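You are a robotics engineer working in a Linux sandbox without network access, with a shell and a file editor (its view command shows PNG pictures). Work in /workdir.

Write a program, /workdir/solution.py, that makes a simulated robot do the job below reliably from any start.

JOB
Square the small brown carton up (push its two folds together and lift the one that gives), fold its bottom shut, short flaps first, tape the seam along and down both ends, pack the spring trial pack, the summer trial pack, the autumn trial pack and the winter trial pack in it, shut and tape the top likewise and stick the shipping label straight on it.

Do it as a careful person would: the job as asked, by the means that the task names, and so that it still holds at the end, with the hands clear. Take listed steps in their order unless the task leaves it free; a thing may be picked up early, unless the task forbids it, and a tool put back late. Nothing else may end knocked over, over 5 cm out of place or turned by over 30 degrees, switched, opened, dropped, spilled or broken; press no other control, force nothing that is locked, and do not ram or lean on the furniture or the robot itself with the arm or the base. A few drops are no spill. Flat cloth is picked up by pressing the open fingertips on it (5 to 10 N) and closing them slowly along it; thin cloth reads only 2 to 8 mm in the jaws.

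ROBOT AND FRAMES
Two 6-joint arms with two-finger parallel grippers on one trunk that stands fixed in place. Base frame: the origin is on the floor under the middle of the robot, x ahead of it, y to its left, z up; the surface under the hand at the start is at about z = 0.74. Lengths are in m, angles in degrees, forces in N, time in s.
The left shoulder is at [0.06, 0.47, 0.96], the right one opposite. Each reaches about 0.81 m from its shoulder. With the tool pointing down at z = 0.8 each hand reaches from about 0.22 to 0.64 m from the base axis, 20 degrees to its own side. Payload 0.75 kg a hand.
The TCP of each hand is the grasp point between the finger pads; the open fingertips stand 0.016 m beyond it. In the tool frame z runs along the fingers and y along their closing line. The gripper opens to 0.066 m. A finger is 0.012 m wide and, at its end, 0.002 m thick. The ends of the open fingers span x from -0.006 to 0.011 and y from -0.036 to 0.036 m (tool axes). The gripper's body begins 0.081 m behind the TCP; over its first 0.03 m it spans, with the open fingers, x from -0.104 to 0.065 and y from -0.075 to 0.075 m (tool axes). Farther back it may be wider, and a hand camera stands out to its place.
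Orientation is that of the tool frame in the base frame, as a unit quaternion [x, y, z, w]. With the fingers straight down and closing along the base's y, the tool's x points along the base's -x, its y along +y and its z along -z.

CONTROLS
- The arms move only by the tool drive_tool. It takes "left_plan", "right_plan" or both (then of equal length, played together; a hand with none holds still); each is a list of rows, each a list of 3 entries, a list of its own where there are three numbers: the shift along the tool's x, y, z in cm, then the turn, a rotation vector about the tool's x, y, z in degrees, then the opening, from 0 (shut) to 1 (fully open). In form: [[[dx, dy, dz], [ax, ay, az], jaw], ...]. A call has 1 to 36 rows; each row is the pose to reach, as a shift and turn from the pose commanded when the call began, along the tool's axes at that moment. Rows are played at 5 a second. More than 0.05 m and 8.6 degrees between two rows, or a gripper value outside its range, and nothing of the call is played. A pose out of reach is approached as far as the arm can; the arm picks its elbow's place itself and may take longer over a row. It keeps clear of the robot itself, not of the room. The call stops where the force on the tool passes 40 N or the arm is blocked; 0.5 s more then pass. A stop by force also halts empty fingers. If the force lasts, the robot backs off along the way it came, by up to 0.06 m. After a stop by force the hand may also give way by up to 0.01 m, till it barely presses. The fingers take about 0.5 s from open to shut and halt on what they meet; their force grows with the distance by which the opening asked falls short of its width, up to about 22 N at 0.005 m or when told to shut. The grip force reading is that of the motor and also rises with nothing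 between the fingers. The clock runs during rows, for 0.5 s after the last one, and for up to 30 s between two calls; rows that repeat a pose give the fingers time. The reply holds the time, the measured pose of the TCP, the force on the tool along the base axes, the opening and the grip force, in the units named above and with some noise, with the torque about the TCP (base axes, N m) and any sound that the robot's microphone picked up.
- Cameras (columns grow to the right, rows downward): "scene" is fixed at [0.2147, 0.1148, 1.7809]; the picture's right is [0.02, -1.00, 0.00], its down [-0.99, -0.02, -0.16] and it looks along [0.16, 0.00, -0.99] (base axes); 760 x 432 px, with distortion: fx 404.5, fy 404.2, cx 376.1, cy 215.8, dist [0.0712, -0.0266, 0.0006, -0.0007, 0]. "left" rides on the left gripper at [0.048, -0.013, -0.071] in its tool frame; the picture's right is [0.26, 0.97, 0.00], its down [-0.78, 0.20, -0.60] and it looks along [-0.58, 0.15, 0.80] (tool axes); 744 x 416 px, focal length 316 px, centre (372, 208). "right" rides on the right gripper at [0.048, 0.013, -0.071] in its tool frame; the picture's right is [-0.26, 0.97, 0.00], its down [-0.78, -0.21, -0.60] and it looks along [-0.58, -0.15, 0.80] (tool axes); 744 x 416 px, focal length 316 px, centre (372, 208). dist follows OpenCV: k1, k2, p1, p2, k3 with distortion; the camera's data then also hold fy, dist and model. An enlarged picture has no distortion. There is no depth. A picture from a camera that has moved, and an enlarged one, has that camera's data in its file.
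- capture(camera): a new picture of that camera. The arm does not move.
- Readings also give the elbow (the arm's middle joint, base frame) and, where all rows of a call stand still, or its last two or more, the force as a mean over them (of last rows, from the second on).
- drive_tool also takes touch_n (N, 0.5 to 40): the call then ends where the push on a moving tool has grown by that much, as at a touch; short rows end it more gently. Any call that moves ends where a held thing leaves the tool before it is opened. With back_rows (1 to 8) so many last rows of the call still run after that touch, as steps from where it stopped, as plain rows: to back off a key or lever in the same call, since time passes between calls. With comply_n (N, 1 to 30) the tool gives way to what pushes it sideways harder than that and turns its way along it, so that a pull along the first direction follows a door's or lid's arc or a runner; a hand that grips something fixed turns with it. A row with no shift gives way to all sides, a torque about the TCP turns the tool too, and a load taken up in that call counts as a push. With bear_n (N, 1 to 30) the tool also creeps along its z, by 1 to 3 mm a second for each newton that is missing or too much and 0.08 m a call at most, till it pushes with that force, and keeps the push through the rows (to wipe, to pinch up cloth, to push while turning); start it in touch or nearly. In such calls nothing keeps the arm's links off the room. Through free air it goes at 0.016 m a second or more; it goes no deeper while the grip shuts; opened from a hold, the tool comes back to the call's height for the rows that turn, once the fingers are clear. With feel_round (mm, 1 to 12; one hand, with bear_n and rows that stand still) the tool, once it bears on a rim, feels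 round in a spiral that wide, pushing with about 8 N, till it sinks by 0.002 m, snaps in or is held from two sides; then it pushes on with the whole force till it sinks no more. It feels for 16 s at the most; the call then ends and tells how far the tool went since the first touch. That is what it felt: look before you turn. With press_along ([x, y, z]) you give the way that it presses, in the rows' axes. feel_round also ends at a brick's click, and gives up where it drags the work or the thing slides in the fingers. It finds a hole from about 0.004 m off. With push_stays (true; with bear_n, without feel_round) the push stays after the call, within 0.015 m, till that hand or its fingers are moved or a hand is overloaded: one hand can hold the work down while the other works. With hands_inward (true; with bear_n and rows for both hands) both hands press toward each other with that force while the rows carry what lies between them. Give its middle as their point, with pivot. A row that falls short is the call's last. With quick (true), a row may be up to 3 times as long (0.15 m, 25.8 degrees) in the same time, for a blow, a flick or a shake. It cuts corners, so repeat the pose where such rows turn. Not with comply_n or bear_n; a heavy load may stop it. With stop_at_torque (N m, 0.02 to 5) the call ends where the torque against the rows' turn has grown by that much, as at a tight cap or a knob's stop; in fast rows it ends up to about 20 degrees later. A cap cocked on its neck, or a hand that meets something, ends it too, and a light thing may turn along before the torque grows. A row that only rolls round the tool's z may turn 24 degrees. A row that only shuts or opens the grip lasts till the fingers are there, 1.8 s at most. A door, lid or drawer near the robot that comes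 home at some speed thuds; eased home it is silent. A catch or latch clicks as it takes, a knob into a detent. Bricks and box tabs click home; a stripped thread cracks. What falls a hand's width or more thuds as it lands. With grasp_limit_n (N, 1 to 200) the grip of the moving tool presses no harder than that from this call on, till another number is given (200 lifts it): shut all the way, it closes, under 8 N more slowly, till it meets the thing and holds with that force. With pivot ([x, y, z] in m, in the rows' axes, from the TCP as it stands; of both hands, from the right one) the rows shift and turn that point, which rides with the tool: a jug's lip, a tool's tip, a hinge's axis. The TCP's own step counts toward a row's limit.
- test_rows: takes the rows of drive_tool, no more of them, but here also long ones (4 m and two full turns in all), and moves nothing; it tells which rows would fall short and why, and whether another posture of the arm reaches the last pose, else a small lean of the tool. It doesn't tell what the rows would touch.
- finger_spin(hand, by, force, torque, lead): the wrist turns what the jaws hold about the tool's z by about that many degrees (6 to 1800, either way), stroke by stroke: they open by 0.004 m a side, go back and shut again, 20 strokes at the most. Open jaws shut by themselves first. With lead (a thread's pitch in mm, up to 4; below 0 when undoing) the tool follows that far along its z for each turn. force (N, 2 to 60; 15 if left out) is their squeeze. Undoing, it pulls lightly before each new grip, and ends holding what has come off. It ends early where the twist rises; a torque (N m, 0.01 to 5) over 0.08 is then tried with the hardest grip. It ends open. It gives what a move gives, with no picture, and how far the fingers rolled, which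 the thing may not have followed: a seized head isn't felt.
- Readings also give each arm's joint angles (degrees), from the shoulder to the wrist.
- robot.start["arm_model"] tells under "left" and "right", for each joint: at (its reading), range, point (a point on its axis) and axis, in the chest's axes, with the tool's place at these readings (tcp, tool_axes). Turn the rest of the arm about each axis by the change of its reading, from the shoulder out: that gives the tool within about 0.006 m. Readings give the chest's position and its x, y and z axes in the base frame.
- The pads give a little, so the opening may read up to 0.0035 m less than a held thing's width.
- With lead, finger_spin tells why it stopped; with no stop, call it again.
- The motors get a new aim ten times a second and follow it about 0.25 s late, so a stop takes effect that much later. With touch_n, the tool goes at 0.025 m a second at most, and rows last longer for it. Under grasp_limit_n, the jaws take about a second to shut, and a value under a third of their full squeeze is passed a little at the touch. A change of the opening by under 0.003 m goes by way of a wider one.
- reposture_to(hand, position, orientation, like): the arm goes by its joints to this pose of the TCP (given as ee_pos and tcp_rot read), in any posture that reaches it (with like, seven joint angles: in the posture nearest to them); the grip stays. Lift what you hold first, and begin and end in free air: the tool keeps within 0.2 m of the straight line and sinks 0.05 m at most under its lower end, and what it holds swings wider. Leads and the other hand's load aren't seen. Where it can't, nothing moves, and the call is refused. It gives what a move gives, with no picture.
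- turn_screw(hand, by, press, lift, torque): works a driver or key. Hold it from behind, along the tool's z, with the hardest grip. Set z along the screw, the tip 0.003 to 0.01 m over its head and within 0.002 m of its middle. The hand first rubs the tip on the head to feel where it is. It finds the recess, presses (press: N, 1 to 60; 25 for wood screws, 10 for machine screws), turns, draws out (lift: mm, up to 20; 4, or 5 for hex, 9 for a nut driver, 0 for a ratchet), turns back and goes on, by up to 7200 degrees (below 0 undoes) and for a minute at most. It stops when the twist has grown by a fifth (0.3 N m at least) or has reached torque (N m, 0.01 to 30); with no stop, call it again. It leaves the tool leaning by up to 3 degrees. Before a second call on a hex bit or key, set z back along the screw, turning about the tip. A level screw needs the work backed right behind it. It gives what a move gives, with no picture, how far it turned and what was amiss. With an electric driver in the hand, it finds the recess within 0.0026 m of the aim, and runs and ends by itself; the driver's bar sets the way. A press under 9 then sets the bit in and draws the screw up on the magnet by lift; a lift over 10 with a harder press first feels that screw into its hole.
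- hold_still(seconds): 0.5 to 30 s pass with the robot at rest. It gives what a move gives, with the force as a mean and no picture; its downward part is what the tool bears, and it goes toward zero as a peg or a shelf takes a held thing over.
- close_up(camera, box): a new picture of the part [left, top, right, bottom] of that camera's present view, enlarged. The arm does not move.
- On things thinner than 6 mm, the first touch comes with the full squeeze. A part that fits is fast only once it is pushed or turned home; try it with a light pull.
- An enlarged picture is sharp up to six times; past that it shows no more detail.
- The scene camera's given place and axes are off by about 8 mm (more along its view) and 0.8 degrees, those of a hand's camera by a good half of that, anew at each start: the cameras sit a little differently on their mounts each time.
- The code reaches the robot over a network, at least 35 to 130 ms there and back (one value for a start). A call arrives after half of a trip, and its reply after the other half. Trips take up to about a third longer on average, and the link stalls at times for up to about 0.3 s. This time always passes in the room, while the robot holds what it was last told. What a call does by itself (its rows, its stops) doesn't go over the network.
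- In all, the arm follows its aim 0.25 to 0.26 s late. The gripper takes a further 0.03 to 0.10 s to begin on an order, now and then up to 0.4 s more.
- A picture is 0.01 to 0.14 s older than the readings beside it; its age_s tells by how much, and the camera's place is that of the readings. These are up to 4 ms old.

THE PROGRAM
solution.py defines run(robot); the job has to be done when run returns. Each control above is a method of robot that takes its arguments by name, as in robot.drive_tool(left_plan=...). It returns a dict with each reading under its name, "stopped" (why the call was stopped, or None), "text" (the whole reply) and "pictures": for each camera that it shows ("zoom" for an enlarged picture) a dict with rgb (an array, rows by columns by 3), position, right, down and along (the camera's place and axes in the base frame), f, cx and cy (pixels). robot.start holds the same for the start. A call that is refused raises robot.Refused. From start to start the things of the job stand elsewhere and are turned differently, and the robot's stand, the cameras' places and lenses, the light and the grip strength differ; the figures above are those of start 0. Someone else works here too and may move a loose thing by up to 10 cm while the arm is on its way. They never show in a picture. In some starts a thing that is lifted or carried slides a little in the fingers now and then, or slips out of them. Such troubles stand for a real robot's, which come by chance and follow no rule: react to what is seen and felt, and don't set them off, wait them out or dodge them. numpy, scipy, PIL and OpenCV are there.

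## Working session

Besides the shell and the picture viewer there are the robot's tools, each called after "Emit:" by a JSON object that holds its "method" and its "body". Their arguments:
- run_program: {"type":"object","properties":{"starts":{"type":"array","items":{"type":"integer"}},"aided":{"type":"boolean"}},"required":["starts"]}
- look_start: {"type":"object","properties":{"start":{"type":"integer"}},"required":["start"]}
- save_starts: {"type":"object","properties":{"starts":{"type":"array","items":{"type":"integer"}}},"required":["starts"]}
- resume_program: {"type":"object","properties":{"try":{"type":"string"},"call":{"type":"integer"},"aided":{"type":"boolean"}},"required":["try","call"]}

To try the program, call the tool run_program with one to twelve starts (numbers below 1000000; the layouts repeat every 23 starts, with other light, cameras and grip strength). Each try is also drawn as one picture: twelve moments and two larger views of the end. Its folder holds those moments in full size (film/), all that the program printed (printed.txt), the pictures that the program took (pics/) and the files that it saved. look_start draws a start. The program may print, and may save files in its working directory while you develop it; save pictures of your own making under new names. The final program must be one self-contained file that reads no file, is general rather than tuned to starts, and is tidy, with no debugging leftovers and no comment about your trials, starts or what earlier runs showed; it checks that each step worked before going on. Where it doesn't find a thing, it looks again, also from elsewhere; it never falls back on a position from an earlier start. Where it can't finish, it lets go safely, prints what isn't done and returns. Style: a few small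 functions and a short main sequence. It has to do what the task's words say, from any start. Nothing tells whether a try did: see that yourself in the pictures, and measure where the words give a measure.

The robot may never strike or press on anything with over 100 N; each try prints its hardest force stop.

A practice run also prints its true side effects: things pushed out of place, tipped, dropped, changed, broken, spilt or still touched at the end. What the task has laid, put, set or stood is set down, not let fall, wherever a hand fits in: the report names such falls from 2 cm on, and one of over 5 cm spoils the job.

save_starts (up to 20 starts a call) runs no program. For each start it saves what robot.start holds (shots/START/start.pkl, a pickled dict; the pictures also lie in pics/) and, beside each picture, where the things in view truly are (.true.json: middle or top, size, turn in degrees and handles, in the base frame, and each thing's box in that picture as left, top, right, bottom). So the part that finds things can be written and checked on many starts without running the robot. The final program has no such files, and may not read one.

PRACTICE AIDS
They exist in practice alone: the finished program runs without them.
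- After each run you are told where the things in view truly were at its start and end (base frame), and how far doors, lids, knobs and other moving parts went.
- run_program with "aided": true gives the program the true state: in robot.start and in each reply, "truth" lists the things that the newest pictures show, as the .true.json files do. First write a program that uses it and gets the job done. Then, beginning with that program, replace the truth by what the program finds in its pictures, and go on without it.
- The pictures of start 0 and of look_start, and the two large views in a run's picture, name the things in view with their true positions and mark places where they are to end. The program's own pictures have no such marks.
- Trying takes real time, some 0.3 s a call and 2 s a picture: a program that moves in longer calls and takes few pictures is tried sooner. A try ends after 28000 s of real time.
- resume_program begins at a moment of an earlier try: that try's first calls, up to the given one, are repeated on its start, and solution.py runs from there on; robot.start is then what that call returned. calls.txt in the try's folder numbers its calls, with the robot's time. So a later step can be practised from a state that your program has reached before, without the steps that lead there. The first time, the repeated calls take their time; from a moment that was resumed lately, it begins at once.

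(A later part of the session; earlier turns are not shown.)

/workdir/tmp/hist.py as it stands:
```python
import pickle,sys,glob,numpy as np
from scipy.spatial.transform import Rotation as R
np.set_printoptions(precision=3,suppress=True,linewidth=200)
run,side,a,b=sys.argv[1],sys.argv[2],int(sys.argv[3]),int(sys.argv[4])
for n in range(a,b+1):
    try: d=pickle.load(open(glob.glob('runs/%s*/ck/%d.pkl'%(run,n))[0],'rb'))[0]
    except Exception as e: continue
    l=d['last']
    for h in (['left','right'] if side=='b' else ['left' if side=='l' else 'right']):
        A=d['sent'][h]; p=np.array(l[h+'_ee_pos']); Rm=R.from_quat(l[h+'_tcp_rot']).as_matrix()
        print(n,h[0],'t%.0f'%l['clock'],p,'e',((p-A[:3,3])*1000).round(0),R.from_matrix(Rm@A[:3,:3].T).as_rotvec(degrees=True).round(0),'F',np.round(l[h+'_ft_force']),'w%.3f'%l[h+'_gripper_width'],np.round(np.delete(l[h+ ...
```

Emit:
{"method": "run_program", "body": {"starts": [1,10,13], "aided": true}}

```text
start 1: the program ran to its end; ended at 790 s after 503 calls; force stops 0; side effects: none; picture: runs/089_start1/film.png
truly, at the start (base frame, m): small brown carton middle [0.471, -0.083, 0.742], turned -66.0 degrees; spring trial pack middle [0.389, 0.313, 0.76], turned -138.0 degrees; small brown carton inside top [0.43, -0.101, 0.818], turned -66.0 degrees; summer trial pack middle [0.411, 0.158, 0.76], turned 133.0 degrees; autumn trial pack middle [0.486, 0.291, 0.76], turned -173.0 degrees; winter trial pack middle [0.525, 0.174, 0.76], turned -89.0 degrees; shipping label middle [0.652, 0.165, 0.815], turned -118.0 degrees; small brown carton left bottom flap middle [0.379, -0.085, 0.748], turned to 0.0 degrees (shut 90.0, open 0.0); small brown carton front bottom flap middle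 [0.389, -0.119, 0.742], turned to 0.0 degrees (shut 90.0, open 0.0); small brown carton left wall middle [0.456, -0.051, 0.748], turned to 2.0 degrees (shut 90.0, open 0.0); small brown carton left top flap middle [0.534, -0.017, 0.748], turned to 0.0 degrees (shut 90.0, open 0.0); small brown carton back bottom flap middle [0.449, -0.256, 0.751], turned to 0.0 degrees (shut 90.0, open 0.0); small brown carton front top flap middle [0.552, -0.047, 0.742], turned to 0.0 degrees (shut 90.0, open 0.0); small brown carton back wall middle [0.531, -0.22, 0.751], turned to 178.0 degrees (shut 90.0, open 0.0); label feeder middle [0.675, 0.153, 0.777], turned -118.0 degrees; small brown carton back top flap middle [0.612, -0.184, 0.751], turned to 0.0 degrees (shut 90.0, open 0.0)
truly, at the end (base frame, m): small brown carton middle [0.344, -0.171, 0.866], turned -43.0 degrees; spring trial pack middle [0.389, 0.313, 0.76], turned -138.0 degrees; small brown carton inside top [0.396, -0.114, 0.911], turned -43.0 degrees; summer trial pack middle [0.53, 0.423, 0.76], turned 91.0 degrees; autumn trial pack middle [0.486, 0.291, 0.76], turned -173.0 degrees; winter trial pack middle [0.59, 0.323, 0.76], turned -90.0 degrees; shipping label middle [0.652, 0.165, 0.815], turned -118.0 degrees; small brown carton front bottom flap middle [0.365, -0.148, 0.94], turned to 52.6 degrees (shut 90.0, open 0.0); small brown carton right bottom flap middle [0.453, -0.165, 0.914], turned to 88.4 degrees (shut 90.0, open 0.0); small brown carton right wall middle [0.48, -0.191, 0.866], turned to 88.3 degrees (shut 90.0, open 0.0); small brown carton front top flap middle [0.345, -0.17, 0.778], turned to 1.3 degrees (shut 90.0, open 0.0); small brown carton left bottom flap middle [0.343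, -0.066, 0.914], turned to 88.4 degrees (shut 90.0, open 0.0); small brown carton back bottom flap middle [0.431, -0.083, 0.94], turned to 52.3 degrees (shut 90.0, open 0.0); small brown carton right top flap middle [0.48, -0.191, 0.782], turned to -0.1 degrees (shut 90.0, open 0.0); small brown carton left wall middle [0.316, -0.04, 0.866], turned to 88.3 degrees (shut 90.0, open 0.0); small brown carton back wall middle [0.452, -0.06, 0.866], turned to 91.7 degrees (shut 90.0, open 0.0)
truly, parts that move: small brown carton left bottom flap turns from 90 (shut) to 0 (open) degrees: 0 at the start, -8.6 to 104.1 on the way, 88.4 at the end; small brown carton front bottom flap turns from 90 (shut) to 0 (open) degrees: 0 at the start, -1.5 to 90.3 on the way, 52.6 at the end; small brown carton left wall turns from 90 (shut) to 0 (open) degrees: 2 at the start, 2 to 135 on the way, 88.3 at the end; small brown carton left top flap turns from 90 (shut) to 0 (open) degrees: 0 at the start, -2 to 4.6 on the way, -0.7 at the end; small brown carton back bottom flap turns from 90 (shut) to 0 (open) degrees: 0 at the start, -1.5 to 90.3 on the way, 52.3 at the end; small brown carton front top flap turns from 90 (shut) to 0 (open) degrees: 0 at the start, -4.7 to 4.2 on the way, 1.3 at the end; small brown carton back wall turns from 90 (shut) to 0 (open) degrees: 178 at the start, 45 to 178 on the way, 91.7 at the end; small brown carton back top flap turns from 90 (shut) to 0 (open) degrees: 0 at the start, -2.7 to 0 on the way, -2.7 at the end
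tape seam: the tape does not take
tape seam: the tape does not take
tape seam: the tape does not take

start 10: the program ran to its end; ended at 658 s after 354 calls; force stops 0; side effects: none; picture: runs/089_start10/film.png
truly, at the start (base frame, m): spring trial pack middle [0.246, 0.255, 0.76], turned -58.0 degrees; small brown carton inside top [0.272, -0.116, 0.818], turned -56.0 degrees; summer trial pack middle [0.389, 0.41, 0.76], turned -66.0 degrees; autumn trial pack middle [0.405, 0.235, 0.76], turned -62.0 degrees; winter trial pack middle [0.312, 0.11, 0.76], turned -147.0 degrees; shipping label middle [0.526, 0.193, 0.815], turned -108.0 degrees; small brown carton left wall middle [0.289, -0.062, 0.748], turned to 2.0 degrees (shut 90.0, open 0.0); small brown carton left top flap middle [0.36, -0.015, 0.748], turned to 0.0 degrees (shut 90.0, open 0.0); small brown carton front top flap middle [0.383, -0.042, 0.742], turned to 0.0 degrees (shut 90.0, open 0.0); small brown carton left bottom flap middle [0.218, -0.109, 0.748], turned to 0.0 degrees (shut 90.0, open 0.0); small brown carton front bottom flap middle [0.235, -0.14, 0.742], turned to 0.0 degrees (shut 90.0, open 0.0); small brown carton back wall middle [0.392, -0.216, 0.751], turned to 178.0 degrees (shut 90.0, open 0.0); small brown carton back top flap middle [0.466, -0.167, 0.751], turned to 0.0 degrees (shut 90.0, open 0.0); label feeder middle [0.551, 0.185, 0.777], turned -108.0 degrees; small brown carton back bottom flap middle [0.318, -0.265, 0.751], turned to 0.0 degrees (shut 90.0, open 0.0); small brown carton right wall middle [0.411, -0.245, 0.744], turned to 2.0 degrees (shut 90.0, open 0.0)
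truly, at the end (base frame, m): small brown carton middle [0.32, -0.171, 0.866], turned -42.0 degrees; spring trial pack middle [0.246, 0.255, 0.76], turned -58.0 degrees; summer trial pack middle [0.389, 0.41, 0.76], turned -66.0 degrees; autumn trial pack middle [0.405, 0.235, 0.76], turned -62.0 degrees; winter trial pack middle [0.534, 0.416, 0.76], turned -89.0 degrees; shipping label middle [0.526, 0.193, 0.815], turned -108.0 degrees; red tape gun middle [0.427, -0.489, 0.789], turned 25.0 degrees
truly, parts that move: small brown carton left wall turns from 90 (shut) to 0 (open) degrees: 2 at the start, 2 to 135 on the way, 87.8 at the end; small brown carton left top flap turns from 90 (shut) to 0 (open) degrees: 0 at the start, 0 to 6.7 on the way, 1 at the end; small brown carton front top flap turns from 90 (shut) to 0 (open) degrees: 0 at the start, -5 to 4 on the way, 1.2 at the end; small brown carton left bottom flap turns from 90 (shut) to 0 (open) degrees: 0 at the start, -10.5 to 104.8 on the way, 88.6 at the end; small brown carton front bottom flap turns from 90 (shut) to 0 (open) degrees: 0 at the start, -1.5 to 90.3 on the way, 52.8 at the end; small brown carton back wall turns from 90 (shut) to 0 (open) degrees: 178 at the start, 45 to 178 on the way, 92.2 at the end; small brown carton back top flap turns from 90 (shut) to 0 (open) degrees: 0 at the start, -3.8 to 0 on the way, -2.5 at the end; small brown carton back bottom flap turns from 90 (shut) to 0 (open) degrees: 0 at the start, -1.5 to 90.3 on the way, 52.8 at the end
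set aside: the winter pack has slipped out of the fingers
tape seam: the long flaps are not pressed flat
tape seam: the tape gun has slipped out of the fingers
tape seam: the tape gun has slipped out of the fingers

start 13: the program ran to its end; ended at 420 s after 238 calls; force stops 2, the hardest at 46 N; side effects: none; picture: runs/089_start13/film.png
truly, at the start (base frame, m): spring trial pack middle [0.492, 0.397, 0.76], turned -111.0 degrees; small brown carton inside top [0.477, -0.011, 0.818], turned 170.0 degrees; summer trial pack middle [0.332, 0.201, 0.76], turned -103.0 degrees; autumn trial pack middle [0.311, 0.329, 0.76], turned 144.0 degrees; winter trial pack middle [0.474, 0.22, 0.76], turned -144.0 degrees; shipping label middle [0.613, 0.222, 0.815], turned -72.0 degrees; small brown carton back wall middle [0.321, -0.028, 0.751], turned to 178.0 degrees (shut 90.0, open 0.0); small brown carton back top flap middle [0.306, -0.116, 0.751], turned to 0.0 degrees (shut 90.0, open 0.0); small brown carton back bottom flap middle [0.337, 0.059, 0.751], turned to 0.0 degrees (shut 90.0, open 0.0); small brown carton front top flap middle [0.454, -0.142, 0.742], turned to 0.0 degrees (shut 90.0, open 0.0); small brown carton left wall middle [0.504, -0.061, 0.748], turned to 2.0 degrees (shut 90.0, open 0.0); small brown carton left top flap middle [0.489, -0.144, 0.748], turned to 0.0 degrees (shut 90.0, open 0.0); small brown carton front bottom flap middle [0.484, 0.033, 0.742], turned to 0.0 degrees (shut 90.0, open 0.0); small brown carton left bottom flap middle [0.518, 0.023, 0.748], turned to 0.0 degrees (shut 90.0, open 0.0); label feeder middle [0.637, 0.23, 0.777], turned -72.0 degrees
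truly, at the end (base frame, m): small brown carton middle [0.43, 0.092, 0.742], turned -101.0 degrees; spring trial pack middle [0.492, 0.397, 0.76], turned -111.0 degrees; small brown carton inside top [0.386, 0.101, 0.818], turned -101.0 degrees; summer trial pack middle [0.27, 0.235, 0.76], turned -90.0 degrees; autumn trial pack middle [0.311, 0.329, 0.76], turned 144.0 degrees; winter trial pack middle [0.459, 0.243, 0.76], turned -119.0 degrees; shipping label middle [0.613, 0.222, 0.815], turned -72.0 degrees; red tape gun middle [0.482, -0.491, 0.769], turned 12.0 degrees; small brown carton left bottom flap middle [0.354, 0.148, 0.772], turned to 0.3 degrees (shut 90.0, open 0.0); small brown carton left wall middle [0.437, 0.132, 0.772], turned to 21.0 degrees (shut 90.0, open 0.0); small brown carton front bottom flap middle [0.343, 0.109, 0.742], turned to 0.4 degrees (shut 90.0, open 0.0)
truly, parts that move: small brown carton back wall turns from 90 (shut) to 0 (open) degrees: 178 at the start, 97.7 to 178 on the way, 159 at the end; small brown carton back top flap turns from 90 (shut) to 0 (open) degrees: 0 at the start, 0 to 0.7 on the way, 0.4 at the end; small brown carton back bottom flap turns from 90 (shut) to 0 (open) degrees: 0 at the start, 0 to 0.6 on the way, 0.4 at the end; small brown carton front top flap turns from 90 (shut) to 0 (open) degrees: 0 at the start, 0 to 1.3 on the way, 0.9 at the end; small brown carton left wall turns from 90 (shut) to 0 (open) degrees: 2 at the start, 2 to 82.3 on the way, 21 at the end; small brown carton left top flap turns from 90 (shut) to 0 (open) degrees: 0 at the start, 0 to 0.1 on the way, 0.1 at the end; small brown carton front bottom flap turns from 90 (shut) to 0 (open) degrees: 0 at the start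, 0 to 0.5 on the way, 0.4 at the end; small brown carton left bottom flap turns from 90 (shut) to 0 (open) degrees: 0 at the start, 0 to 0.4 on the way, 0.3 at the end
square up: the carton has sprung back
square up: stopped in row 4 (left hand): the force on the tool passed its limit at 45 N (the readings are from after the stop); the commanded pose is now the measured one
square up: stopped in row 4 (left hand): the force on the tool passed its limit at 46 N (the readings are from after the stop); the commanded pose is now the measured one
```

```bash
cd /workdir && cut -c1-170 runs/089_start1/log.txt | head -170
```

```text
== 0 getting the bearings call 1 t 0.0
  cal llllllrrrrrrrr [2.6 0.1 0.6 1.2 8.5 0.5 6.7 0.4 0.4 0.3 0.4 0.2 0.5 0.3 0.5 7.5 0.6 0.3] sure 0.82
  edge 0.302 cam [ 0.3029 -0.037   1.8439] rest [ 0.2672 -0.43  ]
  tube #44 0.469 -0.088 -67 a0 true a2 err (-2 -5 -0.7) m0.97 1.4s
  trim left [-0.0063 -0.0106 -1.9172] 0.9774913787841797
  bias left [ 1.   0.1 -0.2 -1.3 -0.4  1.9]
  tube #48 0.469 -0.088 -67 a0 true a2 err (-2 -5 -0.9) m0.97 0.3s
  trim right [-0.0094  0.0169  3.2608] 0.988645613193512
  bias right [-0.2 -0.2 -0.2 -0.9  2.   3.3]
== 1 making room call 51 t 136.0
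  pack #53 spring 0.390 0.311 42  err (1 -2 -0.2) tilt 0 m0.94 0.7s
== 2 making room call 54 t 136.0
  pack #56 summer 0.411 0.156 133  err (-0 -2 0.0) tilt 0 m0.91 0.9s
  stays 0.96 [ 0.0008 -0.0035 -0.8919]
== 3 making room call 74 t 170.2
  pack #76 autumn 0.488 0.288 7  err (2 -3 -0.3) tilt 0 m0.89 2.0s
== 4 making room call 77 t 170.2
  pack #79 winter 0.526 0.170 91  err (1 -4 -0.0) tilt 0 m0.83 1.6s
  stays 0.8 [ 0.0017 -0.0001 -1.0235]
== 5 squaring the carton up call 95 t 204.7
  tube #97 0.469 -0.088 -67 a0 true a2 err (-2 -5 -0.5) m0.97 2.4s
  tube #99 0.469 -0.089 -67 a0 true a2 err (-2 -6 -0.7) m0.97 2.3s
  tube #101 0.470 -0.090 -67 a4 true a2 err (-1 -7 -0.8) m0.97 0.4s
  tube #111 0.427 -0.061 -88 a1 true a2 err (-3 -5 0.1) m0.97 2.3s
  tube #113 0.427 -0.060 -88 a3 true a2 err (-3 -4 0.1) m0.97 0.5s
{'left': np.float64(0.00027184371964072973), 'right': np.float64(0.002797540935618459)}
   in 0.028 [-0.7  2.2 -2.4] [ 1.  -0.4  0.7] 0.4259
   in 0.022 [-2.3  0.5 -3.5] [1.2 0.1 0.8] 0.4135
   in 0.016 [-2.6 -0.5 -3.4] [1.2 0.6 0.6] 0.401
   in 0.010 [-2.2 -0.2 -3.7] [ 0.8 -0.   0.9] 0.3889
   in 0.005 [-2.1  0.4 -4.9] [ 0.8 -0.2  1. ] 0.3793
   in 0.000 [-2.4 -1.1 -4.2] [ 1.  -0.1  2. ] 0.3728
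   in -0.005 [-1.6 -1.  -8.2] [ 1.1 -0.1  4.5] 0.3725
h 0.0029402938528449996 [-0.015  -0.0087  0.0019] [-0.0034  0.0058  0.0009]
    0 #127 2 0.432 -0.053 -88 [ 4 15  8] [  1 -17   4]
span 0.37328136418645746 0.00360448358771448
    21 #129 18 0.429 -0.055 -88 [-4 22  4] [  0 -16   0]
    22 #131 19 0.422 -0.062 -86 [-1 13  8] [  2 -12   0]
      force 7
    32 #133 28 0.422 -0.062 -85 [-6 16  6] [  3 -10   1]
      force 4.7
    44 #135 39 0.425 -0.064 -85 [-11  21  13] [ 3 -8  3]
      force 3.5
    56 #137 48 0.428 -0.065 -86 [-6 18 15] [ -3 -11   6]
      force 3.2
    68 #139 69 0.430 -0.069 -87 [1 8 5] [-4 -4  0]
      force 0.5
    80 #141 86 0.427 -0.074 -87 [2 2 1] [-3 -3  1]
      force 2.6
  tube #146 0.424 -0.079 -86 a36 true a30 err (-4 -5 -0.4) m0.98 1.9s
  tube #148 0.424 -0.079 -86 a35 true a30 err (-4 -5 -0.0) m0.98 0.4s
    56 #153 57 0.431 -0.062 -86 [0 0 9] [-1 -8  2]
    63 #155 62 0.433 -0.061 -84 [-2  3 12] [ -1 -13   4]
    77 #157 76 0.435 -0.061 -83 [-1  3 11] [ -4 -13   7]
    89 #159 92 0.437 -0.061 -84 [-3  4 12] [ -4 -11   1]
    90 #162 93 0.439 -0.062 -83 [-3  6  9] [ -5 -17  18]
    91 #164 96 0.430 -0.047 -84 [ 4 -2 -3] [ 1 -2  7]
    104 #166 106 0.430 -0.047 -84 [ 5 -2 -2] [-2 -3  6]
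    sunk 0.007961360397325201
    116 #169 124 0.427 -0.053 -84 [ 3 -2 -1] [-3 -1  5]
    sunk 0.028660793921027383
    124 #172 135 0.429 -0.060 -86 [ 4  0 -1] [-5 -5 10]
    sunk 0.04536358007621555
  tube #176 0.429 -0.069 -85 a84 true a84 err (-2 -5 -0.2) m0.97 2.9s
== 6 standing it on end call 176 t 317.0
  tube #177 0.428 -0.068 -85 a84 true a84 err (-3 -4 -0.2) m0.97 0.5s
  tube #179 0.428 -0.069 -85 a84 true a84 err (-3 -5 -0.3) m0.97 0.4s
  box #188 open 0.359 -0.002 -83 f[-2  0] true [0, 0, 0, -1] w85 t88 err (-5 -3 -0.3) m0.81 1.0s
== 7 folding the bottom call 188 t 343.6
  box #190 open 0.358 -0.001 -83 f[-2  0] true [0, 0, 0, -1] w85 t88 err (-6 -2 -0.1) m0.82 1.7s
  box #191 open 0.368 -0.000 -83 f[-10   7] true [0, 0, 0, -1] w85 t88 err (5 -1 -0.2) m0.81 1.0s
  box #193 open 0.357 -0.000 -83 f[0 0] true [0, 0, 0, -1] w85 t88 err (-7 -1 -0.1) m0.83 0.8s
    short #196 0.369 0.004 -84 [-2, -2, 86, 86] [0 2 6] [ 1 -2  8] 
    tucked #199 0.372 0.002 -83 [42, -1, 104, 92] [-2  2  9] [-2 -2 14] 
    out #205 0.367 -0.006 -85 [21, 49, 88, 89] [1 0 4] [1 0 1] 
    near #207 0.365 -0.004 -84 [75, 82, 89, 90] [1 3 3] [-4 -6 14] 
  box #211 folded 0.359 -0.006 -85 f[37 42] true [38, 40, 88, 88] w88 t88 err (-4 -3 -0.3) m0.96 0.6s
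== 8 taping the bottom call 211 t 390.2
  box #212 folded 0.359 -0.006 -85 f[37 42] true [38, 40, 88, 88] w88 t88 err (-4 -2 -0.4) m0.96 0.8s
  box #214 folded 0.359 -0.006 -85 f[37 42] true [38, 40, 88, 88] w88 t88 err (-4 -2 -0.3) m0.97 0.7s
  box #221 folded 0.401 -0.122 -42 f[38 38] true [38, 38, 86, 86] w90 t90 err (-4 -2 -0.3) m0.96 0.7s
  box #223 folded 0.401 -0.122 -43 f[38 37] true [38, 38, 86, 86] w90 t90 err (-4 -2 -0.9) m0.95 0.9s
    pressed #229 0.408 -0.120 -39 [90, 90, 90, 90] [ 3 -4 17] [ 4  0 17] 
  box #235 shut 0.403 -0.124 -39 f[88 89] true [90, 90, 90, 90] w90 t90 err (-5 -2 0.2) m0.96 0.9s
  gun #237 0.623 -0.473 24 err (-5 -7 1.0) m0.95 1.3s
  stays 0.96 [ 0.0035 -0.0018 -0.8895]
    grasp [-0.0077 -0.0015 -0.001 ] 0.0218
      #254 read [116  -9 -60] lead [-30  15  28] miss 1 true [124  -8 -72] phi 15 
      #256 read [115  -7 -51] lead [-30  18  33] miss 6 true [124  -7 -64] phi 14 
      #258 read [108  -4 -41] lead [-36  18  38] miss 5 true [123  -2 -56] phi 11 
      #260 read [106  -2 -27] lead [-43  18  40] miss 5 true [123  -2 -43] phi 10 RIP 
      #262 read [106  -2 -13] lead [-52  19  41] miss 3 true [125   0 -30] phi 8 RIP 
      #264 read [104  -1  -4] lead [-55  19  41] miss 3 true [126   0 -22] phi 8 
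    rips missing 1
  #266 drive_tool:  | heard: snap
      #270 read [111  -2 -72] lead [-35  16  28] miss 5 true [127   1 -89] phi 12 
      #272 read [105   1 -74] lead [-38  16  30] miss 4 true [125   5 -93] phi 10 
      #274 read [105   2 -75] lead [-46  18  31] miss 2 true [123   6 -93] phi 10 
      #276 read [105   1 -67] lead [-50  21  39] miss 5 true [125   5 -86] phi 8 
      #278 read [101   4 -53] lead [-56  21  40] miss 5 true [127   7 -74] phi 6 
      #280 read [ 95   5 -39] lead [-59  20  41] miss 4 true [126   9 -61] phi 4 
    rips missing 1
  #283 drive_tool:  | heard: snap
      #284 read [110 -14 -71] lead [-34  15  28] miss 4 true [125  -7 -94] phi 12 
      #286 read [105 -12 -72] lead [-37  17  29] miss 4 true [125  -2 -96] phi 10 
      #288 read [105 -10 -73] lead [-45  18  30] miss 3 true [124  -1 -96] phi 9 
      #290 read [104  -9 -73] lead [-50  19  30] miss 2 true [125   1 -96] phi 8 
      #292 read [104 -10 -67] lead [-54  21  38] miss 5 true [124   0 -89] phi 8 
      #294 read [100  -7 -52] lead [-58  20  39] miss 5 true [125   4 -76] phi 6 
      #296 read [ 93  -6 -39] lead [-60  20  40] miss 5 true [126   3 -64] phi 3 
    rips missing 1
PRINT tape seam: the tape does not take
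  box #314 folded 0.404 -0.122 -40 f[54 52] true [52, 52, 87, 87] w90 t90 err (-3 -4 -0.4) m0.97 1.0s
  box #316 folded 0.404 -0.123 -41 f[54 58] true [52, 52, 87, 87] w90 t90 err (-3 -4 -1.4) m0.95 0.9s
    pressed #320 0.407 -0.120 -40 [90, 90, 90, 90] [-1  4 16] [-1 -3 16] 
  box #325 shut 0.399 -0.126 -39 f[89 88] true [89, 90, 90, 90] w89 t90 err (-3 -2 -0.9) m0.96 1.1s
  gun #327 0.628 -0.470 25 err (-4 -7 0.7) m0.94 1.5s
  stays 0.96 [ 0.0031 -0.     -0.351 ]
    grasp [-0.0091 -0.0015 -0.0006] 0.0219
      #344 read [117  -7 -60] lead [-30  14  28] miss 1 true [125  14 -80] phi 15 
      #346 read [116  -8 -54] lead [-31  18  36] miss 6 true [126  14 -74] phi 13 
      #348 read [107  -3 -39] lead [-35  17  37] miss 5 true [125  19 -64] phi 10 
      #350 read [107  -3 -26] lead [-43  18  39] miss 4 true [126  17 -51] phi 9 
      #352 read [106  -2 -13] lead [-50  19  40] miss 4 true [126  19 -36] phi 8 
      #354 read [105  -2  -4] lead [-56  19  40] miss 2 true [124  22 -28] phi 9 
    rips missing 3
      #359 read [110  -2 -69] lead [-33  15  28] miss 4 true [127  21 -95] phi 12 
      #361 read [107   1 -70] lead [-38  16  30] miss 4 true [126  21 -97] phi 10 
      #363 read [106   3 -71] lead [-45  17  30] miss 3 true [126  26 -98] phi 9 
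      #365 read [106   1 -65] lead [-50  21  39] miss 7 true [126  23 -91] phi 9 
      #367 read [104   2 -51] lead [-61  22  40] miss 4 true [125  23 -77] phi 7 
      #369 read [101   5 -37] lead [-66  21  41] miss 3 true [128  28 -64] phi 5 
      #371 read [ 96   6 -22] lead [-67  20  42] miss 4 true [126  30 -51] phi 4 
      #373 read [92  7 -8] lead [-70  19  42] miss 3 true [125  30 -37] phi 3 
    rips missing 3
  #375 drive_tool:  | heard: snap
      #377 read [112 -16 -69] lead [-35  17  28] miss 4 true [124   2 -97] phi 12 
      #379 read [106 -11 -70] lead [-38  17  29] miss 5 true [ 124    7 -101] phi 10 
      #381 read [105  -9 -71] lead [-46  17  30] miss 3 true [ 126    9 -102] phi 9 
      #383 read [105 -11 -64] lead [-50  21  38] miss 7 true [124   8 -94] phi 8 
      #385 read [ 99  -7 -49] lead [-57  20  39] miss 5 true [126  11 -81] phi 6 
      #387 read [ 93  -7 -36] lead [-60  20  40] miss 6 true [127   8 -70] phi 3 
    rips missing 3
PRINT tape seam: the tape does not take
  box #405 folded 0.394 -0.123 -42 f[55 54] true [52, 52, 88, 88] w89 t90 err (-4 -3 -0.6) m0.97 0.6s
  box #407 folded 0.394 -0.123 -42 f[55 52] true [52, 52, 88, 88] w89 t90 err (-4 -3 -0.7) m0.97 0.7s
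  box #414 folded 0.404 -0.117 -41 f[55 52] true [52, 52, 88, 88] w89 t90 err (-3 -3 -0.2) m0.97 0.8s
  box #416 folded 0.405 -0.117 -42 f[55 57] true [52, 52, 88, 88] w89 t90 err (-3 -3 -0.7) m0.96 0.8s
    pressed #420 0.409 -0.114 -41 [90, 90, 90, 90] [-3  5 17] [-1 -2 18] 
  box #425 shut 0.401 -0.120 -40 f[87 88] true [90, 90, 90, 90] w88 t90 err (-3 -2 -0.8) m0.95 0.6s
  gun #427 0.640 -0.463 26 err (-4 -6 0.6) m0.94 0.9s
  stays 0.95 [ 0.0017 -0.001  -0.4099]
    grasp [-0.0089 -0.0012 -0.002 ] 0.022
      #444 read [116  -7 -59] lead [-31  14  27] miss 2 true [124  10 -74] phi 15 
      #446 read [114  -7 -53] lead [-33  18  36] miss 6 true [125  11 -69] phi 14 
      #448 read [107  -4 -40] lead [-36  18  37] miss 5 true [125  12 -60] phi 11 
      #450 read [106  -2 -27] lead [-45  18  40] miss 4 true [125  15 -47] phi 9 RIP 
      #452 read [106  -2 -13] lead [-52  19  41] miss 3 true [125  14 -33] phi 9 
      #454 read [105  -1  -5] lead [-57  19  42] miss 2 true [125  17 -24] phi 8 
    rips missing 2
  #457 drive_tool:  | heard: snap
      #460 read [109  -2 -73] lead [-34  14  29] miss 4 true [127  17 -93] phi 12 
      #462 read [106   0 -74] lead [-40  16  30] miss 4 true [126  19 -95] phi 10 
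      #464 read [106   2 -75] lead [-48  17  31] miss 3 true [126  20 -96] phi 9 
      #466 read [106   0 -68] lead [-53  21  39] miss 6 true [125  18 -89] phi 9 
      #468 read [103   4 -55] lead [-62  21  41] miss 4 true [128  21 -77] phi 6 
      #470 read [ 98   6 -40] lead [-65  20  41] miss 3 true [128  25 -63] phi 4 
      #472 read [ 93   6 -26] lead [-67  19  42] miss 5 true [127  24 -49] phi 3 RIP 
    rips missing 1
  #474 drive_tool:  | heard: snap
```

```bash
cd /workdir && cut -c1-170 runs/089_start10/log.txt | grep -v '^   in' | sed -n '1,200p'
```

```text
== 0 getting the bearings call 1 t 0.0
  cal lllllllllrrrrrrrrr [0.4 0.3 0.6 0.4 0.3 0.5 0.6 0.2 0.1 1.3 0.5 0.7 0.8 0.4 1.  0.7 0.5 0.1] sure 0.79
  edge 0.176 cam [ 0.1519 -0.7418  1.3831] rest [ 0.1149 -0.6748]
  tube #44 0.306 -0.089 -56 a2 true a2 err (-3 2 -0.2) m0.97 1.5s
  trim left [0.0129 0.0059 2.4059] 0.9595330953598022
  bias left [-0.5  0.3 -0.3 -0.2  1.7 -2.4]
  tube #48 0.307 -0.089 -56 a1 true a2 err (-2 2 0.1) m0.96 0.4s
  trim right [-0.007  -0.0038 -0.5609] 0.9849742650985718
  bias right [ 2.8  0.3  0.5 -6.3 -1.9 -0.6]
== 1 making room call 51 t 131.8
  pack #53 spring 0.242 0.258 124  err (-4 3 1.7) tilt 0 m0.95 0.9s
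== 2 making room call 54 t 131.8
  pack #56 summer 0.385 0.417 -64  err (-4 7 1.7) tilt 0 m0.90 1.5s
== 3 making room call 57 t 131.8
  pack #59 autumn 0.401 0.238 -60  err (-4 3 1.5) tilt 0 m0.94 0.8s
== 4 making room call 60 t 131.8
  pack #62 winter 0.308 0.111 31  err (-4 1 -1.7) tilt 0 m0.86 2.0s
  stays 0.77 [0.0042 0.0071 3.3189]
  #71 drive_tool: stopped in row 10 (left hand): the held thing left the tool; the commanded pose is now the | 
PRINT set aside: the winter pack has slipped out of the fingers
  pack #79 winter 0.303 0.118 32  err (-3 0 -1.9) tilt 0 m0.86 1.6s
  stays 0.76 [0.0045 0.0009 1.3337]
== 5 squaring the carton up call 97 t 198.2
  tube #99 0.307 -0.089 -56 a1 true a2 err (-2 2 -0.3) m0.96 1.9s
  tube #101 0.307 -0.089 -56 a2 true a2 err (-2 2 -0.1) m0.97 1.8s
  tube #103 0.306 -0.088 -56 a1 true a2 err (-3 3 0.1) m0.95 0.4s
  tube #112 0.384 -0.070 -84 a2 true a2 err (-2 1 0.6) m0.97 2.6s
  tube #114 0.385 -0.068 -84 a1 true a2 err (-1 3 0.7) m0.95 0.5s
  tube #123 0.389 -0.064 -87 a1 true a2 err (-2 2 0.4) m0.97 2.5s
  tube #125 0.391 -0.065 -87 a0 true a2 err (0 1 -0.2) m0.94 0.5s
  tube #134 0.392 -0.059 -88 a1 true a2 err (-1 3 0.6) m0.97 2.2s
  tube #136 0.393 -0.059 -89 a1 true a2 err (-0 3 0.5) m0.95 0.4s
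{'left': np.float64(-0.0018903670948107187), 'right': np.float64(-0.0024483647385168394)}
h 0.0024066497046665303 [-0.0203 -0.018   0.0033] [-0.0027  0.0077  0.0008]
    0 #156 2 0.394 -0.059 -88 [ 4 18  7] [ -3 -19   6]
span 0.3748121810930803 0.003171852826771182
    21 #158 16 0.387 -0.064 -87 [-4 25  5] [  0 -19  -1]
    22 #160 18 0.380 -0.069 -85 [-2 12  7] [  1 -15   0]
      force 7
    32 #162 27 0.381 -0.070 -85 [-6 16  9] [  0 -12   1]
      force 2.8
    44 #164 37 0.383 -0.071 -85 [-12  23  18] [ 4 -7  2]
      force 0.2
    56 #166 47 0.385 -0.071 -85 [-11  27  24] [ -2 -10   6]
      force 0.7
    68 #168 68 0.390 -0.076 -86 [-2 12 10] [-3 -4  3]
      force -1.6
    80 #170 85 0.389 -0.082 -86 [0 6 4] [-3 -4  0]
      force 0.6
  tube #175 0.388 -0.078 -85 a28 true a30 err (0 4 1.0) m0.97 2.7s
  tube #177 0.387 -0.077 -85 a28 true a30 err (-1 5 1.1) m0.98 0.3s
    53 #183 56 0.389 -0.059 -85 [ 1  0 10] [ 0 -6  0]
    61 #185 64 0.393 -0.058 -84 [ 0  1 12] [ -3 -12   5]
    71 #187 73 0.395 -0.058 -83 [-2  2 12] [ -3 -14   9]
    87 #189 92 0.393 -0.059 -83 [-2  4 10] [ -4 -11   5]
    90 #191 93 0.396 -0.059 -82 [-3  7 11] [-12 -24  24]
    91 #193 104 0.396 -0.056 -84 [ 3 -2 -2] [ 1 -2  6]
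    104 #195 111 0.396 -0.056 -84 [ 2 -2 -4] [ 0 -2  6]
    sunk 0.011426653967259615
    116 #198 128 0.393 -0.060 -84 [ 3 -3 -2] [-2 -2  5]
    sunk 0.03242147951289631
    124 #201 135 0.394 -0.061 -85 [2 0 0] [ -6 -10  15]
    sunk 0.045499743576674634
  tube #205 0.394 -0.064 -84 a83 true a85 err (-1 4 -0.2) m0.97 1.7s
== 6 standing it on end call 205 t 361.6
  tube #206 0.394 -0.064 -84 a83 true a85 err (-1 4 -0.4) m0.97 0.3s
  tube #208 0.393 -0.063 -84 a83 true a85 err (-2 5 0.3) m0.97 0.3s
  box #217 open 0.343 0.002 -87 f[2 0] true [1, -1, 0, -1] w86 t90 err (0 6 -0.6) m0.98 0.6s
== 7 folding the bottom call 217 t 390.1
  box #218 open 0.343 0.002 -87 f[2 0] true [1, -1, 0, -1] w86 t90 err (-0 5 -0.8) m0.98 0.7s
  box #219 open 0.343 0.003 -87 f[ 2 -2] true [1, -1, 0, -1] w86 t90 err (-0 6 -0.7) m0.98 0.7s
  box #221 open 0.343 0.002 -87 f[-1 -1] true [1, -1, 0, -1] w86 t90 err (0 6 -1.0) m0.97 0.7s
    short #224 0.347 0.006 -86 [-2, -1, 87, 102] [1 1 6] [1 1 5] 
    tucked #227 0.353 0.005 -85 [40, -1, 105, 104] [-1  1  6] [-4 -2 20] 
    out #233 0.345 0.003 -85 [17, 49, 86, 88] [ 1 -1  4] [1 1 0] 
    near #235 0.349 0.006 -87 [76, 76, 89, 89] [2 1 9] [-6 -7 17] 
  box #239 folded 0.347 0.012 -87 f[39 37] true [38, 38, 86, 86] w90 t90 err (-1 6 -0.6) m0.97 1.1s
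== 8 taping the bottom call 239 t 435.5
  box #240 folded 0.347 0.012 -86 f[40 37] true [38, 38, 86, 86] w90 t90 err (-1 6 -0.4) m0.98 1.1s
  box #242 folded 0.348 0.013 -87 f[48 45] true [38, 38, 86, 86] w90 t90 err (-1 7 -0.6) m0.97 1.2s
  box #249 folded 0.368 -0.122 -43 f[39 37] true [38, 37, 86, 86] w90 t90 err (-1 2 0.3) m0.98 0.6s
  box #251 folded 0.368 -0.121 -43 f[40 37] true [38, 37, 86, 86] w90 t90 err (-0 3 -0.2) m0.98 1.3s
    pressed #257 0.374 -0.122 -39 [90, 90, 90, 90] [ 3 -3 16] [ 3  0 18] 
  box #263 shut 0.373 -0.120 -39 f[86  0] true [90, 90, 90, 90] w90 t90 err (2 6 -0.3) m0.97 0.7s
PRINT tape seam: the long flaps are not pressed flat
  box #270 folded 0.346 -0.113 -53 f[54 52] true [52, 52, 87, 87] w90 t90 err (-1 3 -1.0) m0.98 1.1s
  box #272 folded 0.346 -0.112 -53 f[41 56] true [52, 52, 87, 87] w90 t90 err (-0 4 -1.0) m0.99 0.8s
  box #279 folded 0.373 -0.112 -42 f[54 54] true [52, 52, 87, 87] w90 t90 err (1 4 -0.1) m0.98 0.7s
  box #281 folded 0.374 -0.113 -42 f[53 54] true [52, 52, 87, 87] w90 t90 err (1 4 -0.1) m0.97 1.1s
    pressed #285 0.373 -0.116 -42 [90, 90, 90, 90] [-1  4 15] [-1 -2 18] 
  box #290 shut 0.371 -0.114 -42 f[87 87] true [89, 90, 90, 90] w89 t90 err (1 6 -0.2) m0.97 1.1s
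  gun #294 0.461 -0.405 22 err (-3 -2 0.1) m0.95 2.7s
  stays 0.97 [ 0.0049  0.0013 -0.4002]
    grasp [-0.0081 -0.0019 -0.002 ] 0.0217
  #303 drive_tool: stopped in row 8 (right hand): the held thing left the tool; the commanded pose is now the | 
PRINT tape seam: the tape gun has slipped out of the fingers
  box #310 folded 0.348 -0.102 -52 f[53 54] true [52, 52, 88, 88] w89 t90 err (-0 3 -0.9) m0.98 1.1s
  box #312 folded 0.349 -0.101 -52 f[43 57] true [52, 52, 88, 88] w89 t90 err (0 4 -0.9) m0.99 0.9s
  box #319 folded 0.374 -0.112 -42 f[55 54] true [52, 52, 88, 88] w89 t90 err (-0 5 0.2) m0.97 1.0s
  box #321 folded 0.375 -0.113 -42 f[43 54] true [52, 52, 88, 88] w89 t90 err (0 4 0.5) m0.97 1.1s
    pressed #325 0.376 -0.117 -42 [90, 90, 90, 90] [-2  6 16] [ 0 -3 17] 
  box #330 shut 0.373 -0.114 -42 f[88 88] true [89, 90, 90, 90] w88 t90 err (2 5 -1.2) m0.97 0.6s
  gun #334 0.449 -0.446 35 err (-4 2 0.7) m0.95 1.9s
  stays 0.96 [ 0.0031 -0.0041 -0.8712]
    grasp [-0.0012 -0.0034 -0.0009] 0.0221
  #346 drive_tool: stopped in row 11 (right hand): the held thing left the tool; the commanded pose is now th | heard: thud
PRINT tape seam: the tape gun has slipped out of the fingers
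GAVE UP taping the bottom the tape gun has slipped out of the fingers
```

```bash
cd /workdir && cut -c1-170 runs/089_start13/log.txt | sed -n '1,200p'
```

```text
== 0 getting the bearings call 1 t 0.0
  cal lllllllllrrrrrrrrr [0.3 0.4 0.3 0.4 0.7 0.3 0.2 1.  0.6 1.2 1.1 0.7 0.4 0.2 1.1 0.2 1.  0.9] sure 0.82
  edge 0.204 cam [0.0433 0.3118 2.1632] rest [ 0.2672 -0.43  ]
  tube #44 0.469 -0.050 170 a4 true a2 err (0 6 -0.1) m0.98 1.7s
  trim left [-0.0036 -0.0047 -2.5687] 0.9847879409790039
  bias left [ 1.4 -0.3  0.  -5.   0.7  2.6]
  tube #48 0.469 -0.049 170 a6 true a2 err (-0 6 -0.1) m0.98 0.4s
  trim right [-0.0016  0.0001  4.288 ] 0.9748020768165588
  bias right [-0.9 -0.  -0.1  3.3 -0.7  4.3]
== 1 making room call 51 t 128.9
  pack #53 spring 0.491 0.403 69  err (-1 6 0.5) tilt 0 m0.93 0.7s
== 2 making room call 54 t 128.9
  pack #56 summer 0.331 0.206 77  err (-1 5 -0.1) tilt 0 m0.91 0.8s
  stays 0.92 [-0.0008 -0.0015  1.35  ]
== 3 making room call 72 t 160.2
  pack #74 autumn 0.310 0.335 144  err (-1 6 0.4) tilt 0 m0.88 2.2s
== 4 making room call 75 t 160.2
  pack #77 winter 0.474 0.224 36  err (-0 4 -0.1) tilt 0 m0.81 2.0s
  stays 0.75 [-0.0022  0.0086  2.2703]
== 5 squaring the carton up call 93 t 195.3
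  tube #95 0.469 -0.050 170 a5 true a2 err (-0 6 -0.2) m0.98 2.4s
  tube #97 0.469 -0.050 170 a5 true a2 err (-0 6 -0.2) m0.98 2.3s
  tube #99 0.469 -0.049 170 a7 true a2 err (-1 7 -0.1) m0.98 0.4s
  tube #108 0.465 -0.081 -149 a0 true a2 err (2 4 0.1) m0.97 2.5s
  tube #110 0.466 -0.081 -149 a1 true a2 err (2 5 -0.0) m0.97 0.4s
  tube #121 0.416 -0.051 -104 a0 true a2 err (1 3 0.1) m0.98 2.9s
  tube #123 0.416 -0.051 -104 a1 true a2 err (1 3 -0.1) m0.97 0.5s
  tube #134 0.407 -0.051 -99 a0 true a2 err (2 2 0.6) m0.98 1.9s
  tube #136 0.407 -0.050 -100 a0 true a2 err (2 3 0.5) m0.97 0.4s
  tube #146 0.404 -0.049 -98 a0 true a2 err (1 3 0.5) m0.98 1.9s
  tube #148 0.404 -0.047 -98 a0 true a2 err (1 5 0.5) m0.97 0.3s
{'left': np.float64(0.003873417575629756), 'right': np.float64(-5.803790874636672e-05)}
   in 0.028 [-0.3  1.  -1.8] [ 0.7 -0.2  2. ] 0.429
   in 0.022 [-1.   0.1 -3. ] [0.8 0.6 2.5] 0.4152
   in 0.016 [-1.1 -0.4 -2.8] [0.4 0.1 2.1] 0.4036
   in 0.010 [-0.8 -0.8 -2.2] [0.3 0.6 1.8] 0.392
   in 0.005 [-0.3  0.5 -2.6] [-0.1  0.3  1.8] 0.3827
   in 0.000 [-0.6 -0.4 -3.3] [-0.3 -0.3  2.3] 0.373
   in -0.005 [-0.4 -0.7 -6. ] [-0.1 -0.3  7.2] 0.373
h 0.002705598090550154 [-0.017  -0.0106  0.0011] [-0.0025  0.0038  0.0019]
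    0 #164 2 0.406 -0.047 -99 [ 6 17  9] [ -5 -16   0]
span 0.3733572666130473 0.00515077664180652
    21 #166 18 0.402 -0.051 -99 [ 0 22  7] [ -3 -16   0]
    22 #168 21 0.394 -0.055 -96 [ 0 13  7] [  1 -12   0]
      force 7
    32 #170 30 0.394 -0.055 -96 [-4 16  9] [  1 -10   1]
      force 4.8
    44 #172 41 0.396 -0.057 -96 [-9 22 16] [ 2 -6  3]
      force 4.0
    56 #174 51 0.399 -0.059 -97 [-1 17 11] [ -6 -13   9]
      force 5.3
    68 #176 68 0.399 -0.063 -98 [2 8 6] [-3 -5  2]
      force 1.0
    80 #178 82 0.398 -0.066 -98 [2 8 7] [-4 -3  0]
      force 2.2
  tube #183 0.400 -0.063 -96 a26 true a28 err (1 4 1.0) m0.98 2.0s
  tube #185 0.401 -0.061 -96 a25 true a28 err (2 6 1.2) m0.97 0.4s
    56 #190 56 0.401 -0.052 -96 [ 0  1 13] [-1 -4 -2]
    68 #192 65 0.404 -0.053 -95 [-1  1 12] [ -4 -10   4]
    79 #194 76 0.406 -0.052 -94 [-1  2 12] [ -3 -13   8]
    90 #196 77 0.415 -0.045 -93 [-3  8 16] [ -7 -22  18]
    91 #198 56 0.415 0.062 -96 [ 5  0 -6] [ 0 -3  3]
    104 #200 59 0.424 0.076 -96 [ 6  6 -8] [ -6 -10   5]
    sunk 0.01214171545430398
  #201 drive_tool:  | heard: thud
    116 #203 29 0.427 0.088 -100 [ 2 -2 -3] [-4 -3  0]
    sunk 0.03548229171418693
    124 #206 29 0.427 0.088 -100 [ 3 -2 -2] [-4 -2  0]
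    sunk 0.05417905804215439
  tube #210 0.428 0.093 -99 a29 true a29 err (1 5 0.6) m0.98 1.7s
PRINT square up: the carton has sprung back
  tube #218 0.428 0.093 -99 a29 true a29 err (1 5 0.8) m0.98 1.6s
  tube #220 0.427 0.094 -99 a29 true a29 err (0 6 0.9) m0.98 0.4s
  #221 drive_tool: stopped in row 4 (left hand): the force on the tool passed its limit at 45 N (the readings | 
PRINT square up: stopped in row 4 (left hand): the force on the tool passed its limit at 45 N (the readings are from after the stop); the commanded pose is now the measur
  tube #229 0.428 0.096 -99 a24 true a25 err (0 5 1.0) m0.97 1.8s
  tube #231 0.429 0.098 -99 a24 true a25 err (1 7 1.0) m0.97 0.3s
  #232 drive_tool: stopped in row 4 (left hand): the force on the tool passed its limit at 46 N (the readings | 
PRINT square up: stopped in row 4 (left hand): the force on the tool passed its limit at 46 N (the readings are from after the stop); the commanded pose is now the measur
GAVE UP squaring the carton up stopped in row 4 (left hand): the force on the tool passed its limit at 46 N (the readings are from after the stop); the commanded pose is 
```

```bash
cd /workdir && python3 tmp/hist.py 089_start10 r 296 304 && python3 tmp/hist.py 089_start10 r 336 348; python3 tmp/hist.py 089_start1 r 240 266; sed -n 300,304p runs/089_start10/calls.txt | cut -c1-250
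```

```text
296 r t555 [ 0.41  -0.474  0.86 ] e [ 0. -1. -0.] [-0.  0.  0.] F [1. 0. 1.] w0.066 [-13   2 148 116  24  44] 
297 r t556 [ 0.41  -0.476  0.832] e [-1. -0. -0.] [-0.  0.  0.] F [ 1. -0.  2.] w0.066 [-12   8 149 130  27  29] 
298 r t557 [ 0.41  -0.478  0.829] e [-2. -2. -1.] [-0.  0. -0.] F [-1. -0.  3.] w0.066 [-12   9 149 133  27  27] 
299 r t559 [ 0.408 -0.482  0.776] e [-5.  1. -2.] [0. 1. 0.] F [-3.  1.  3.] w0.066 [-12  22 148 148  36   9] 
300 r t560 [ 0.408 -0.483  0.775] e [-5. -1. -3.] [ 0.  1. -0.] F [-1.  1.  1.] w0.022 [-13  22 148 148  36   9] 
301 r t560 [ 0.408 -0.483  0.775] e [-5. -1. -3.] [ 0.  1. -0.] F [-1.  1.  1.] w0.022 [-13  22 148 148  36   9] 
302 r t562 [ 0.405 -0.474  0.829] e [ -6.   2. -11.] [-0.  2.  0.] F [ 3. -1. -8.] w0.022 [-12   8 149 128  26  31] 
303 r t564 [ 0.403 -0.466  0.929] e [0. 0. 0.] [0. 0. 0.] F [ 0. -1.  2.] w0.000 [-12 -13 144  67  25  98] stopped in row 8 (right hand): the held 
304 r t565 [ 0.403 -0.466  0.928] e [-0.  1. -1.] [ 0.  0. -0.] F [ 1. -0.  1.] w0.016 [-12 -13 144  67  25  99] 
336 r t631 [ 0.406 -0.525  0.859] e [-4.  2. -3.] [0. 1. 0.] F [-3.  1.  1.] w0.065 [-30   7 141  83  39  52] 
337 r t632 [ 0.41  -0.528  0.835] e [-5.  2. -3.] [0. 1. 0.] F [-3.  1.  1.] w0.065 [-30  12 141  91  39  42] 
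338 r t633 [ 0.411 -0.531  0.832] e [-4. -0. -3.] [ 0.  1. -0.] F [-2.  1.  2.] w0.065 [-30  13 141  93  38  41] 
339 r t634 [ 0.413 -0.529  0.831] e [-2. -0. -3.] [-0.  0.  0.] F [-1.  0.  1.] w0.065 [-30  13 141  94  38  39] 
340 r t635 [ 0.411 -0.528  0.83 ] e [-2.  1. -4.] [0. 1. 0.] F [ 0.  1. -1.] w0.065 [-30  13 141  93  38  40] 
341 r t636 [ 0.412 -0.533  0.778] e [-3.  1. -4.] [ 0.  1. -0.] F [-0.  1.  2.] w0.065 [-29  25 140 108  39  22] 
342 r t638 [ 0.412 -0.533  0.778] e [-2.  1. -4.] [ 0.  1. -1.] F [-2.  0.  3.] w0.022 [-29  25 140 109  39  22] 
343 r t638 [ 0.412 -0.533  0.778] e [-2.  1. -4.] [ 0.  1. -1.] F [-2.  0.  3.] w0.022 [-29  25 140 109  39  22] 
344 r t640 [ 0.407 -0.527  0.831] e [ -3.   1. -11.] [-0.  1.  0.] F [ 4. -1. -8.] w0.022 [-30  13 141  91  38  43] 
345 r t642 [ 0.399 -0.515  0.971] e [ -6.   2. -15.] [ 0.  2. -0.] F [ 0. -1. -7.] w0.022 [-30 -11 133  56  51  89] 
346 r t645 [ 0.48  -0.462  1.039] e [0. 0. 0.] [0. 0. 0.] F [ 5. -1. -0.] w0.000 [-17  -3 111  52  58  46] stopped in row 11 (right hand): the held
347 r t647 [ 0.479 -0.462  1.039] e [-0.  0. -0.] [ 0.  0. -0.] F [ 3. -1.  1.] w0.000 [-17  -3 111  52  58  46] 
348 r t651 [ 0.478 -0.463  1.039] e [-1. -0. -1.] [ 0.  0. -0.] F [ 3. -1. -1.] w0.000 [-17  -3 111  52  58  46] 
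240 r t436 [ 0.121 -0.667  1.015] e [-2.  2. -1.] [ 1. -0.  0.] F [ 1. -2.  2.] w0.066 [-79 -49 141   7  60  -1] 
241 r t443 [ 0.36  -0.159  0.994] e [-4. -4. -8.] [-1.  1.  0.] F [-3. -2. -0.] w0.066 [ 32  -2 118  54  42  84] 
242 r t443 [ 0.36  -0.159  0.994] e [-4. -4. -8.] [-1.  1.  0.] F [-3. -2. -0.] w0.066 [ 32  -2 118  54  42  84] 
243 r t446 [ 0.372 -0.142  0.888] e [ 0. -1. -3.] [-0.  0. -0.] F [ 0. -0.  2.] w0.066 [ 34  13 124  84  30  52] 
244 r t448 [ 0.377 -0.122  0.877] e [  8. -19. -13.] [-2. -0. -1.] F [ -4. -13.   0.] w0.066 [ 37  16 120  81  26  57] 
245 r t452 [ 0.483 -0.215  0.892] e [ 11. -22.  -6.] [-1. -0. -2.] F [ 3. -6.  2.] w0.066 [14 38 78 49 81 40] 
246 r t454 [ 0.498 -0.224  0.89 ] e [-4. -1. -9.] [-1.  1. -0.] F [-7. -1.  1.] w0.066 [12 43 72 48 86 41] 
247 r t456 [ 0.497 -0.226  0.974] e [ -0.  -1. -25.] [-1.  3. -0.] F [ 0.  1. -3.] w0.066 [12 38 63 48 96 50] 
248 r t461 [ 0.123 -0.669  1.014] e [ 0.  0. -2.] [ 1.  0. -0.] F [ 1. -3.  2.] w0.066 [-77 -49 141   6  59   1] 
249 r t461 [ 0.123 -0.669  1.014] e [ 0.  0. -2.] [ 1.  0. -0.] F [ 1. -3.  2.] w0.066 [-77 -49 141   6  59   1] 
250 r t467 [ 0.359 -0.189  1.048] e [-2. -4. -9.] [-1.  1.  0.] F [-4. -2. -1.] w0.000 [28  9 87 34 88 86] 
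251 r t467 [ 0.359 -0.189  1.048] e [-2. -4. -9.] [-1.  1.  0.] F [-4. -2. -1.] w0.000 [28  9 87 34 88 86] 
252 r t469 [ 0.363 -0.186  1.004] e [-0. -2. -3.] [-1.  0. -0.] F [ 0. -0.  2.] w0.000 [28 11 94 35 80 83] 
253 r t472 [ 0.374 -0.175  0.953] e [1. 0. 5.] [ 0. -0. -0.] F [ 0. -0. 10.] w0.000 [28 16 97 37 72 78] 
254 r t473 [ 0.374 -0.175  0.949] e [1. 1. 5.] [ 0. -0. -0.] F [ 2.  1. 10.] w0.000 [28 16 97 37 71 78] 
255 r t474 [ 0.374 -0.175  0.949] e [3. 2. 9.] [ 1. -0. -0.] F [ 3.  0. 18.] w0.000 [28 16 98 37 70 77] 
256 r t475 [ 0.374 -0.175  0.949] e [3. 2. 9.] [ 1. -0. -0.] F [ 3.  0. 18.] w0.000 [28 16 98 37 70 77] 
257 r t475 [ 0.374 -0.175  0.949] e [3. 2. 9.] [ 1. -0. -0.] F [ 3.  0. 18.] w0.000 [28 16 98 37 70 77] 
258 r t479 [ 0.374 -0.175  0.949] e [2. 2. 9.] [ 1. -0. -0.] F [ 1. -0. 18.] w0.000 [28 16 98 38 70 77] 
259 r t480 [ 0.374 -0.175  0.948] e [3. 2. 8.] [ 1. -0. -0.] F [ 1. -1. 16.] w0.000 [28 16 98 38 70 77] 
260 r t481 [ 0.374 -0.175  0.948] e [2. 2. 8.] [ 1. -0. -0.] F [-1. -2. 18.] w0.000 [28 16 98 38 70 77] 
261 r t483 [ 0.37  -0.178  1.021] e [  1.  -1. -17.] [-1.  2. -1.] F [ 0.  1. -3.] w0.000 [28 13 87 35 84 86] 
262 r t488 [ 0.124 -0.669  1.015] e [ 2.  0. -1.] [ 1.  0. -0.] F [ 1. -1.  2.] w0.066 [-77 -49 141   5  59   2] 
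263 r t488 [ 0.124 -0.669  1.015] e [ 2.  0. -1.] [ 1.  0. -0.] F [ 1. -1.  2.] w0.066 [-77 -49 141   5  59   2] 
264 r t490 [ 0.123 -0.668  1.014] e [-1.  1. -1.] [0. 0. 0.] F [ 1.  1. -1.] w0.066 [-77 -49 141   5  60   2] 
265 r t491 [ 0.119 -0.643  1.052] e [-1.  0. -7.] [ 1.  1. -1.] F [ 0. -1. -2.] w0.066 [-76 -54 136   4  71   3] 
266 r t493 [ 0.119 -0.643  1.053] e [-1.  0. -6.] [ 1.  1. -0.] F [ 0. -0. -2.] w0.066 [-76 -54 135   4  71   3] 
300 560.1 s drive_tool
301 560.2 s close_up
302 562.3 s drive_tool
303 564.4 s drive_tool
304 565.4 s drive_tool
```

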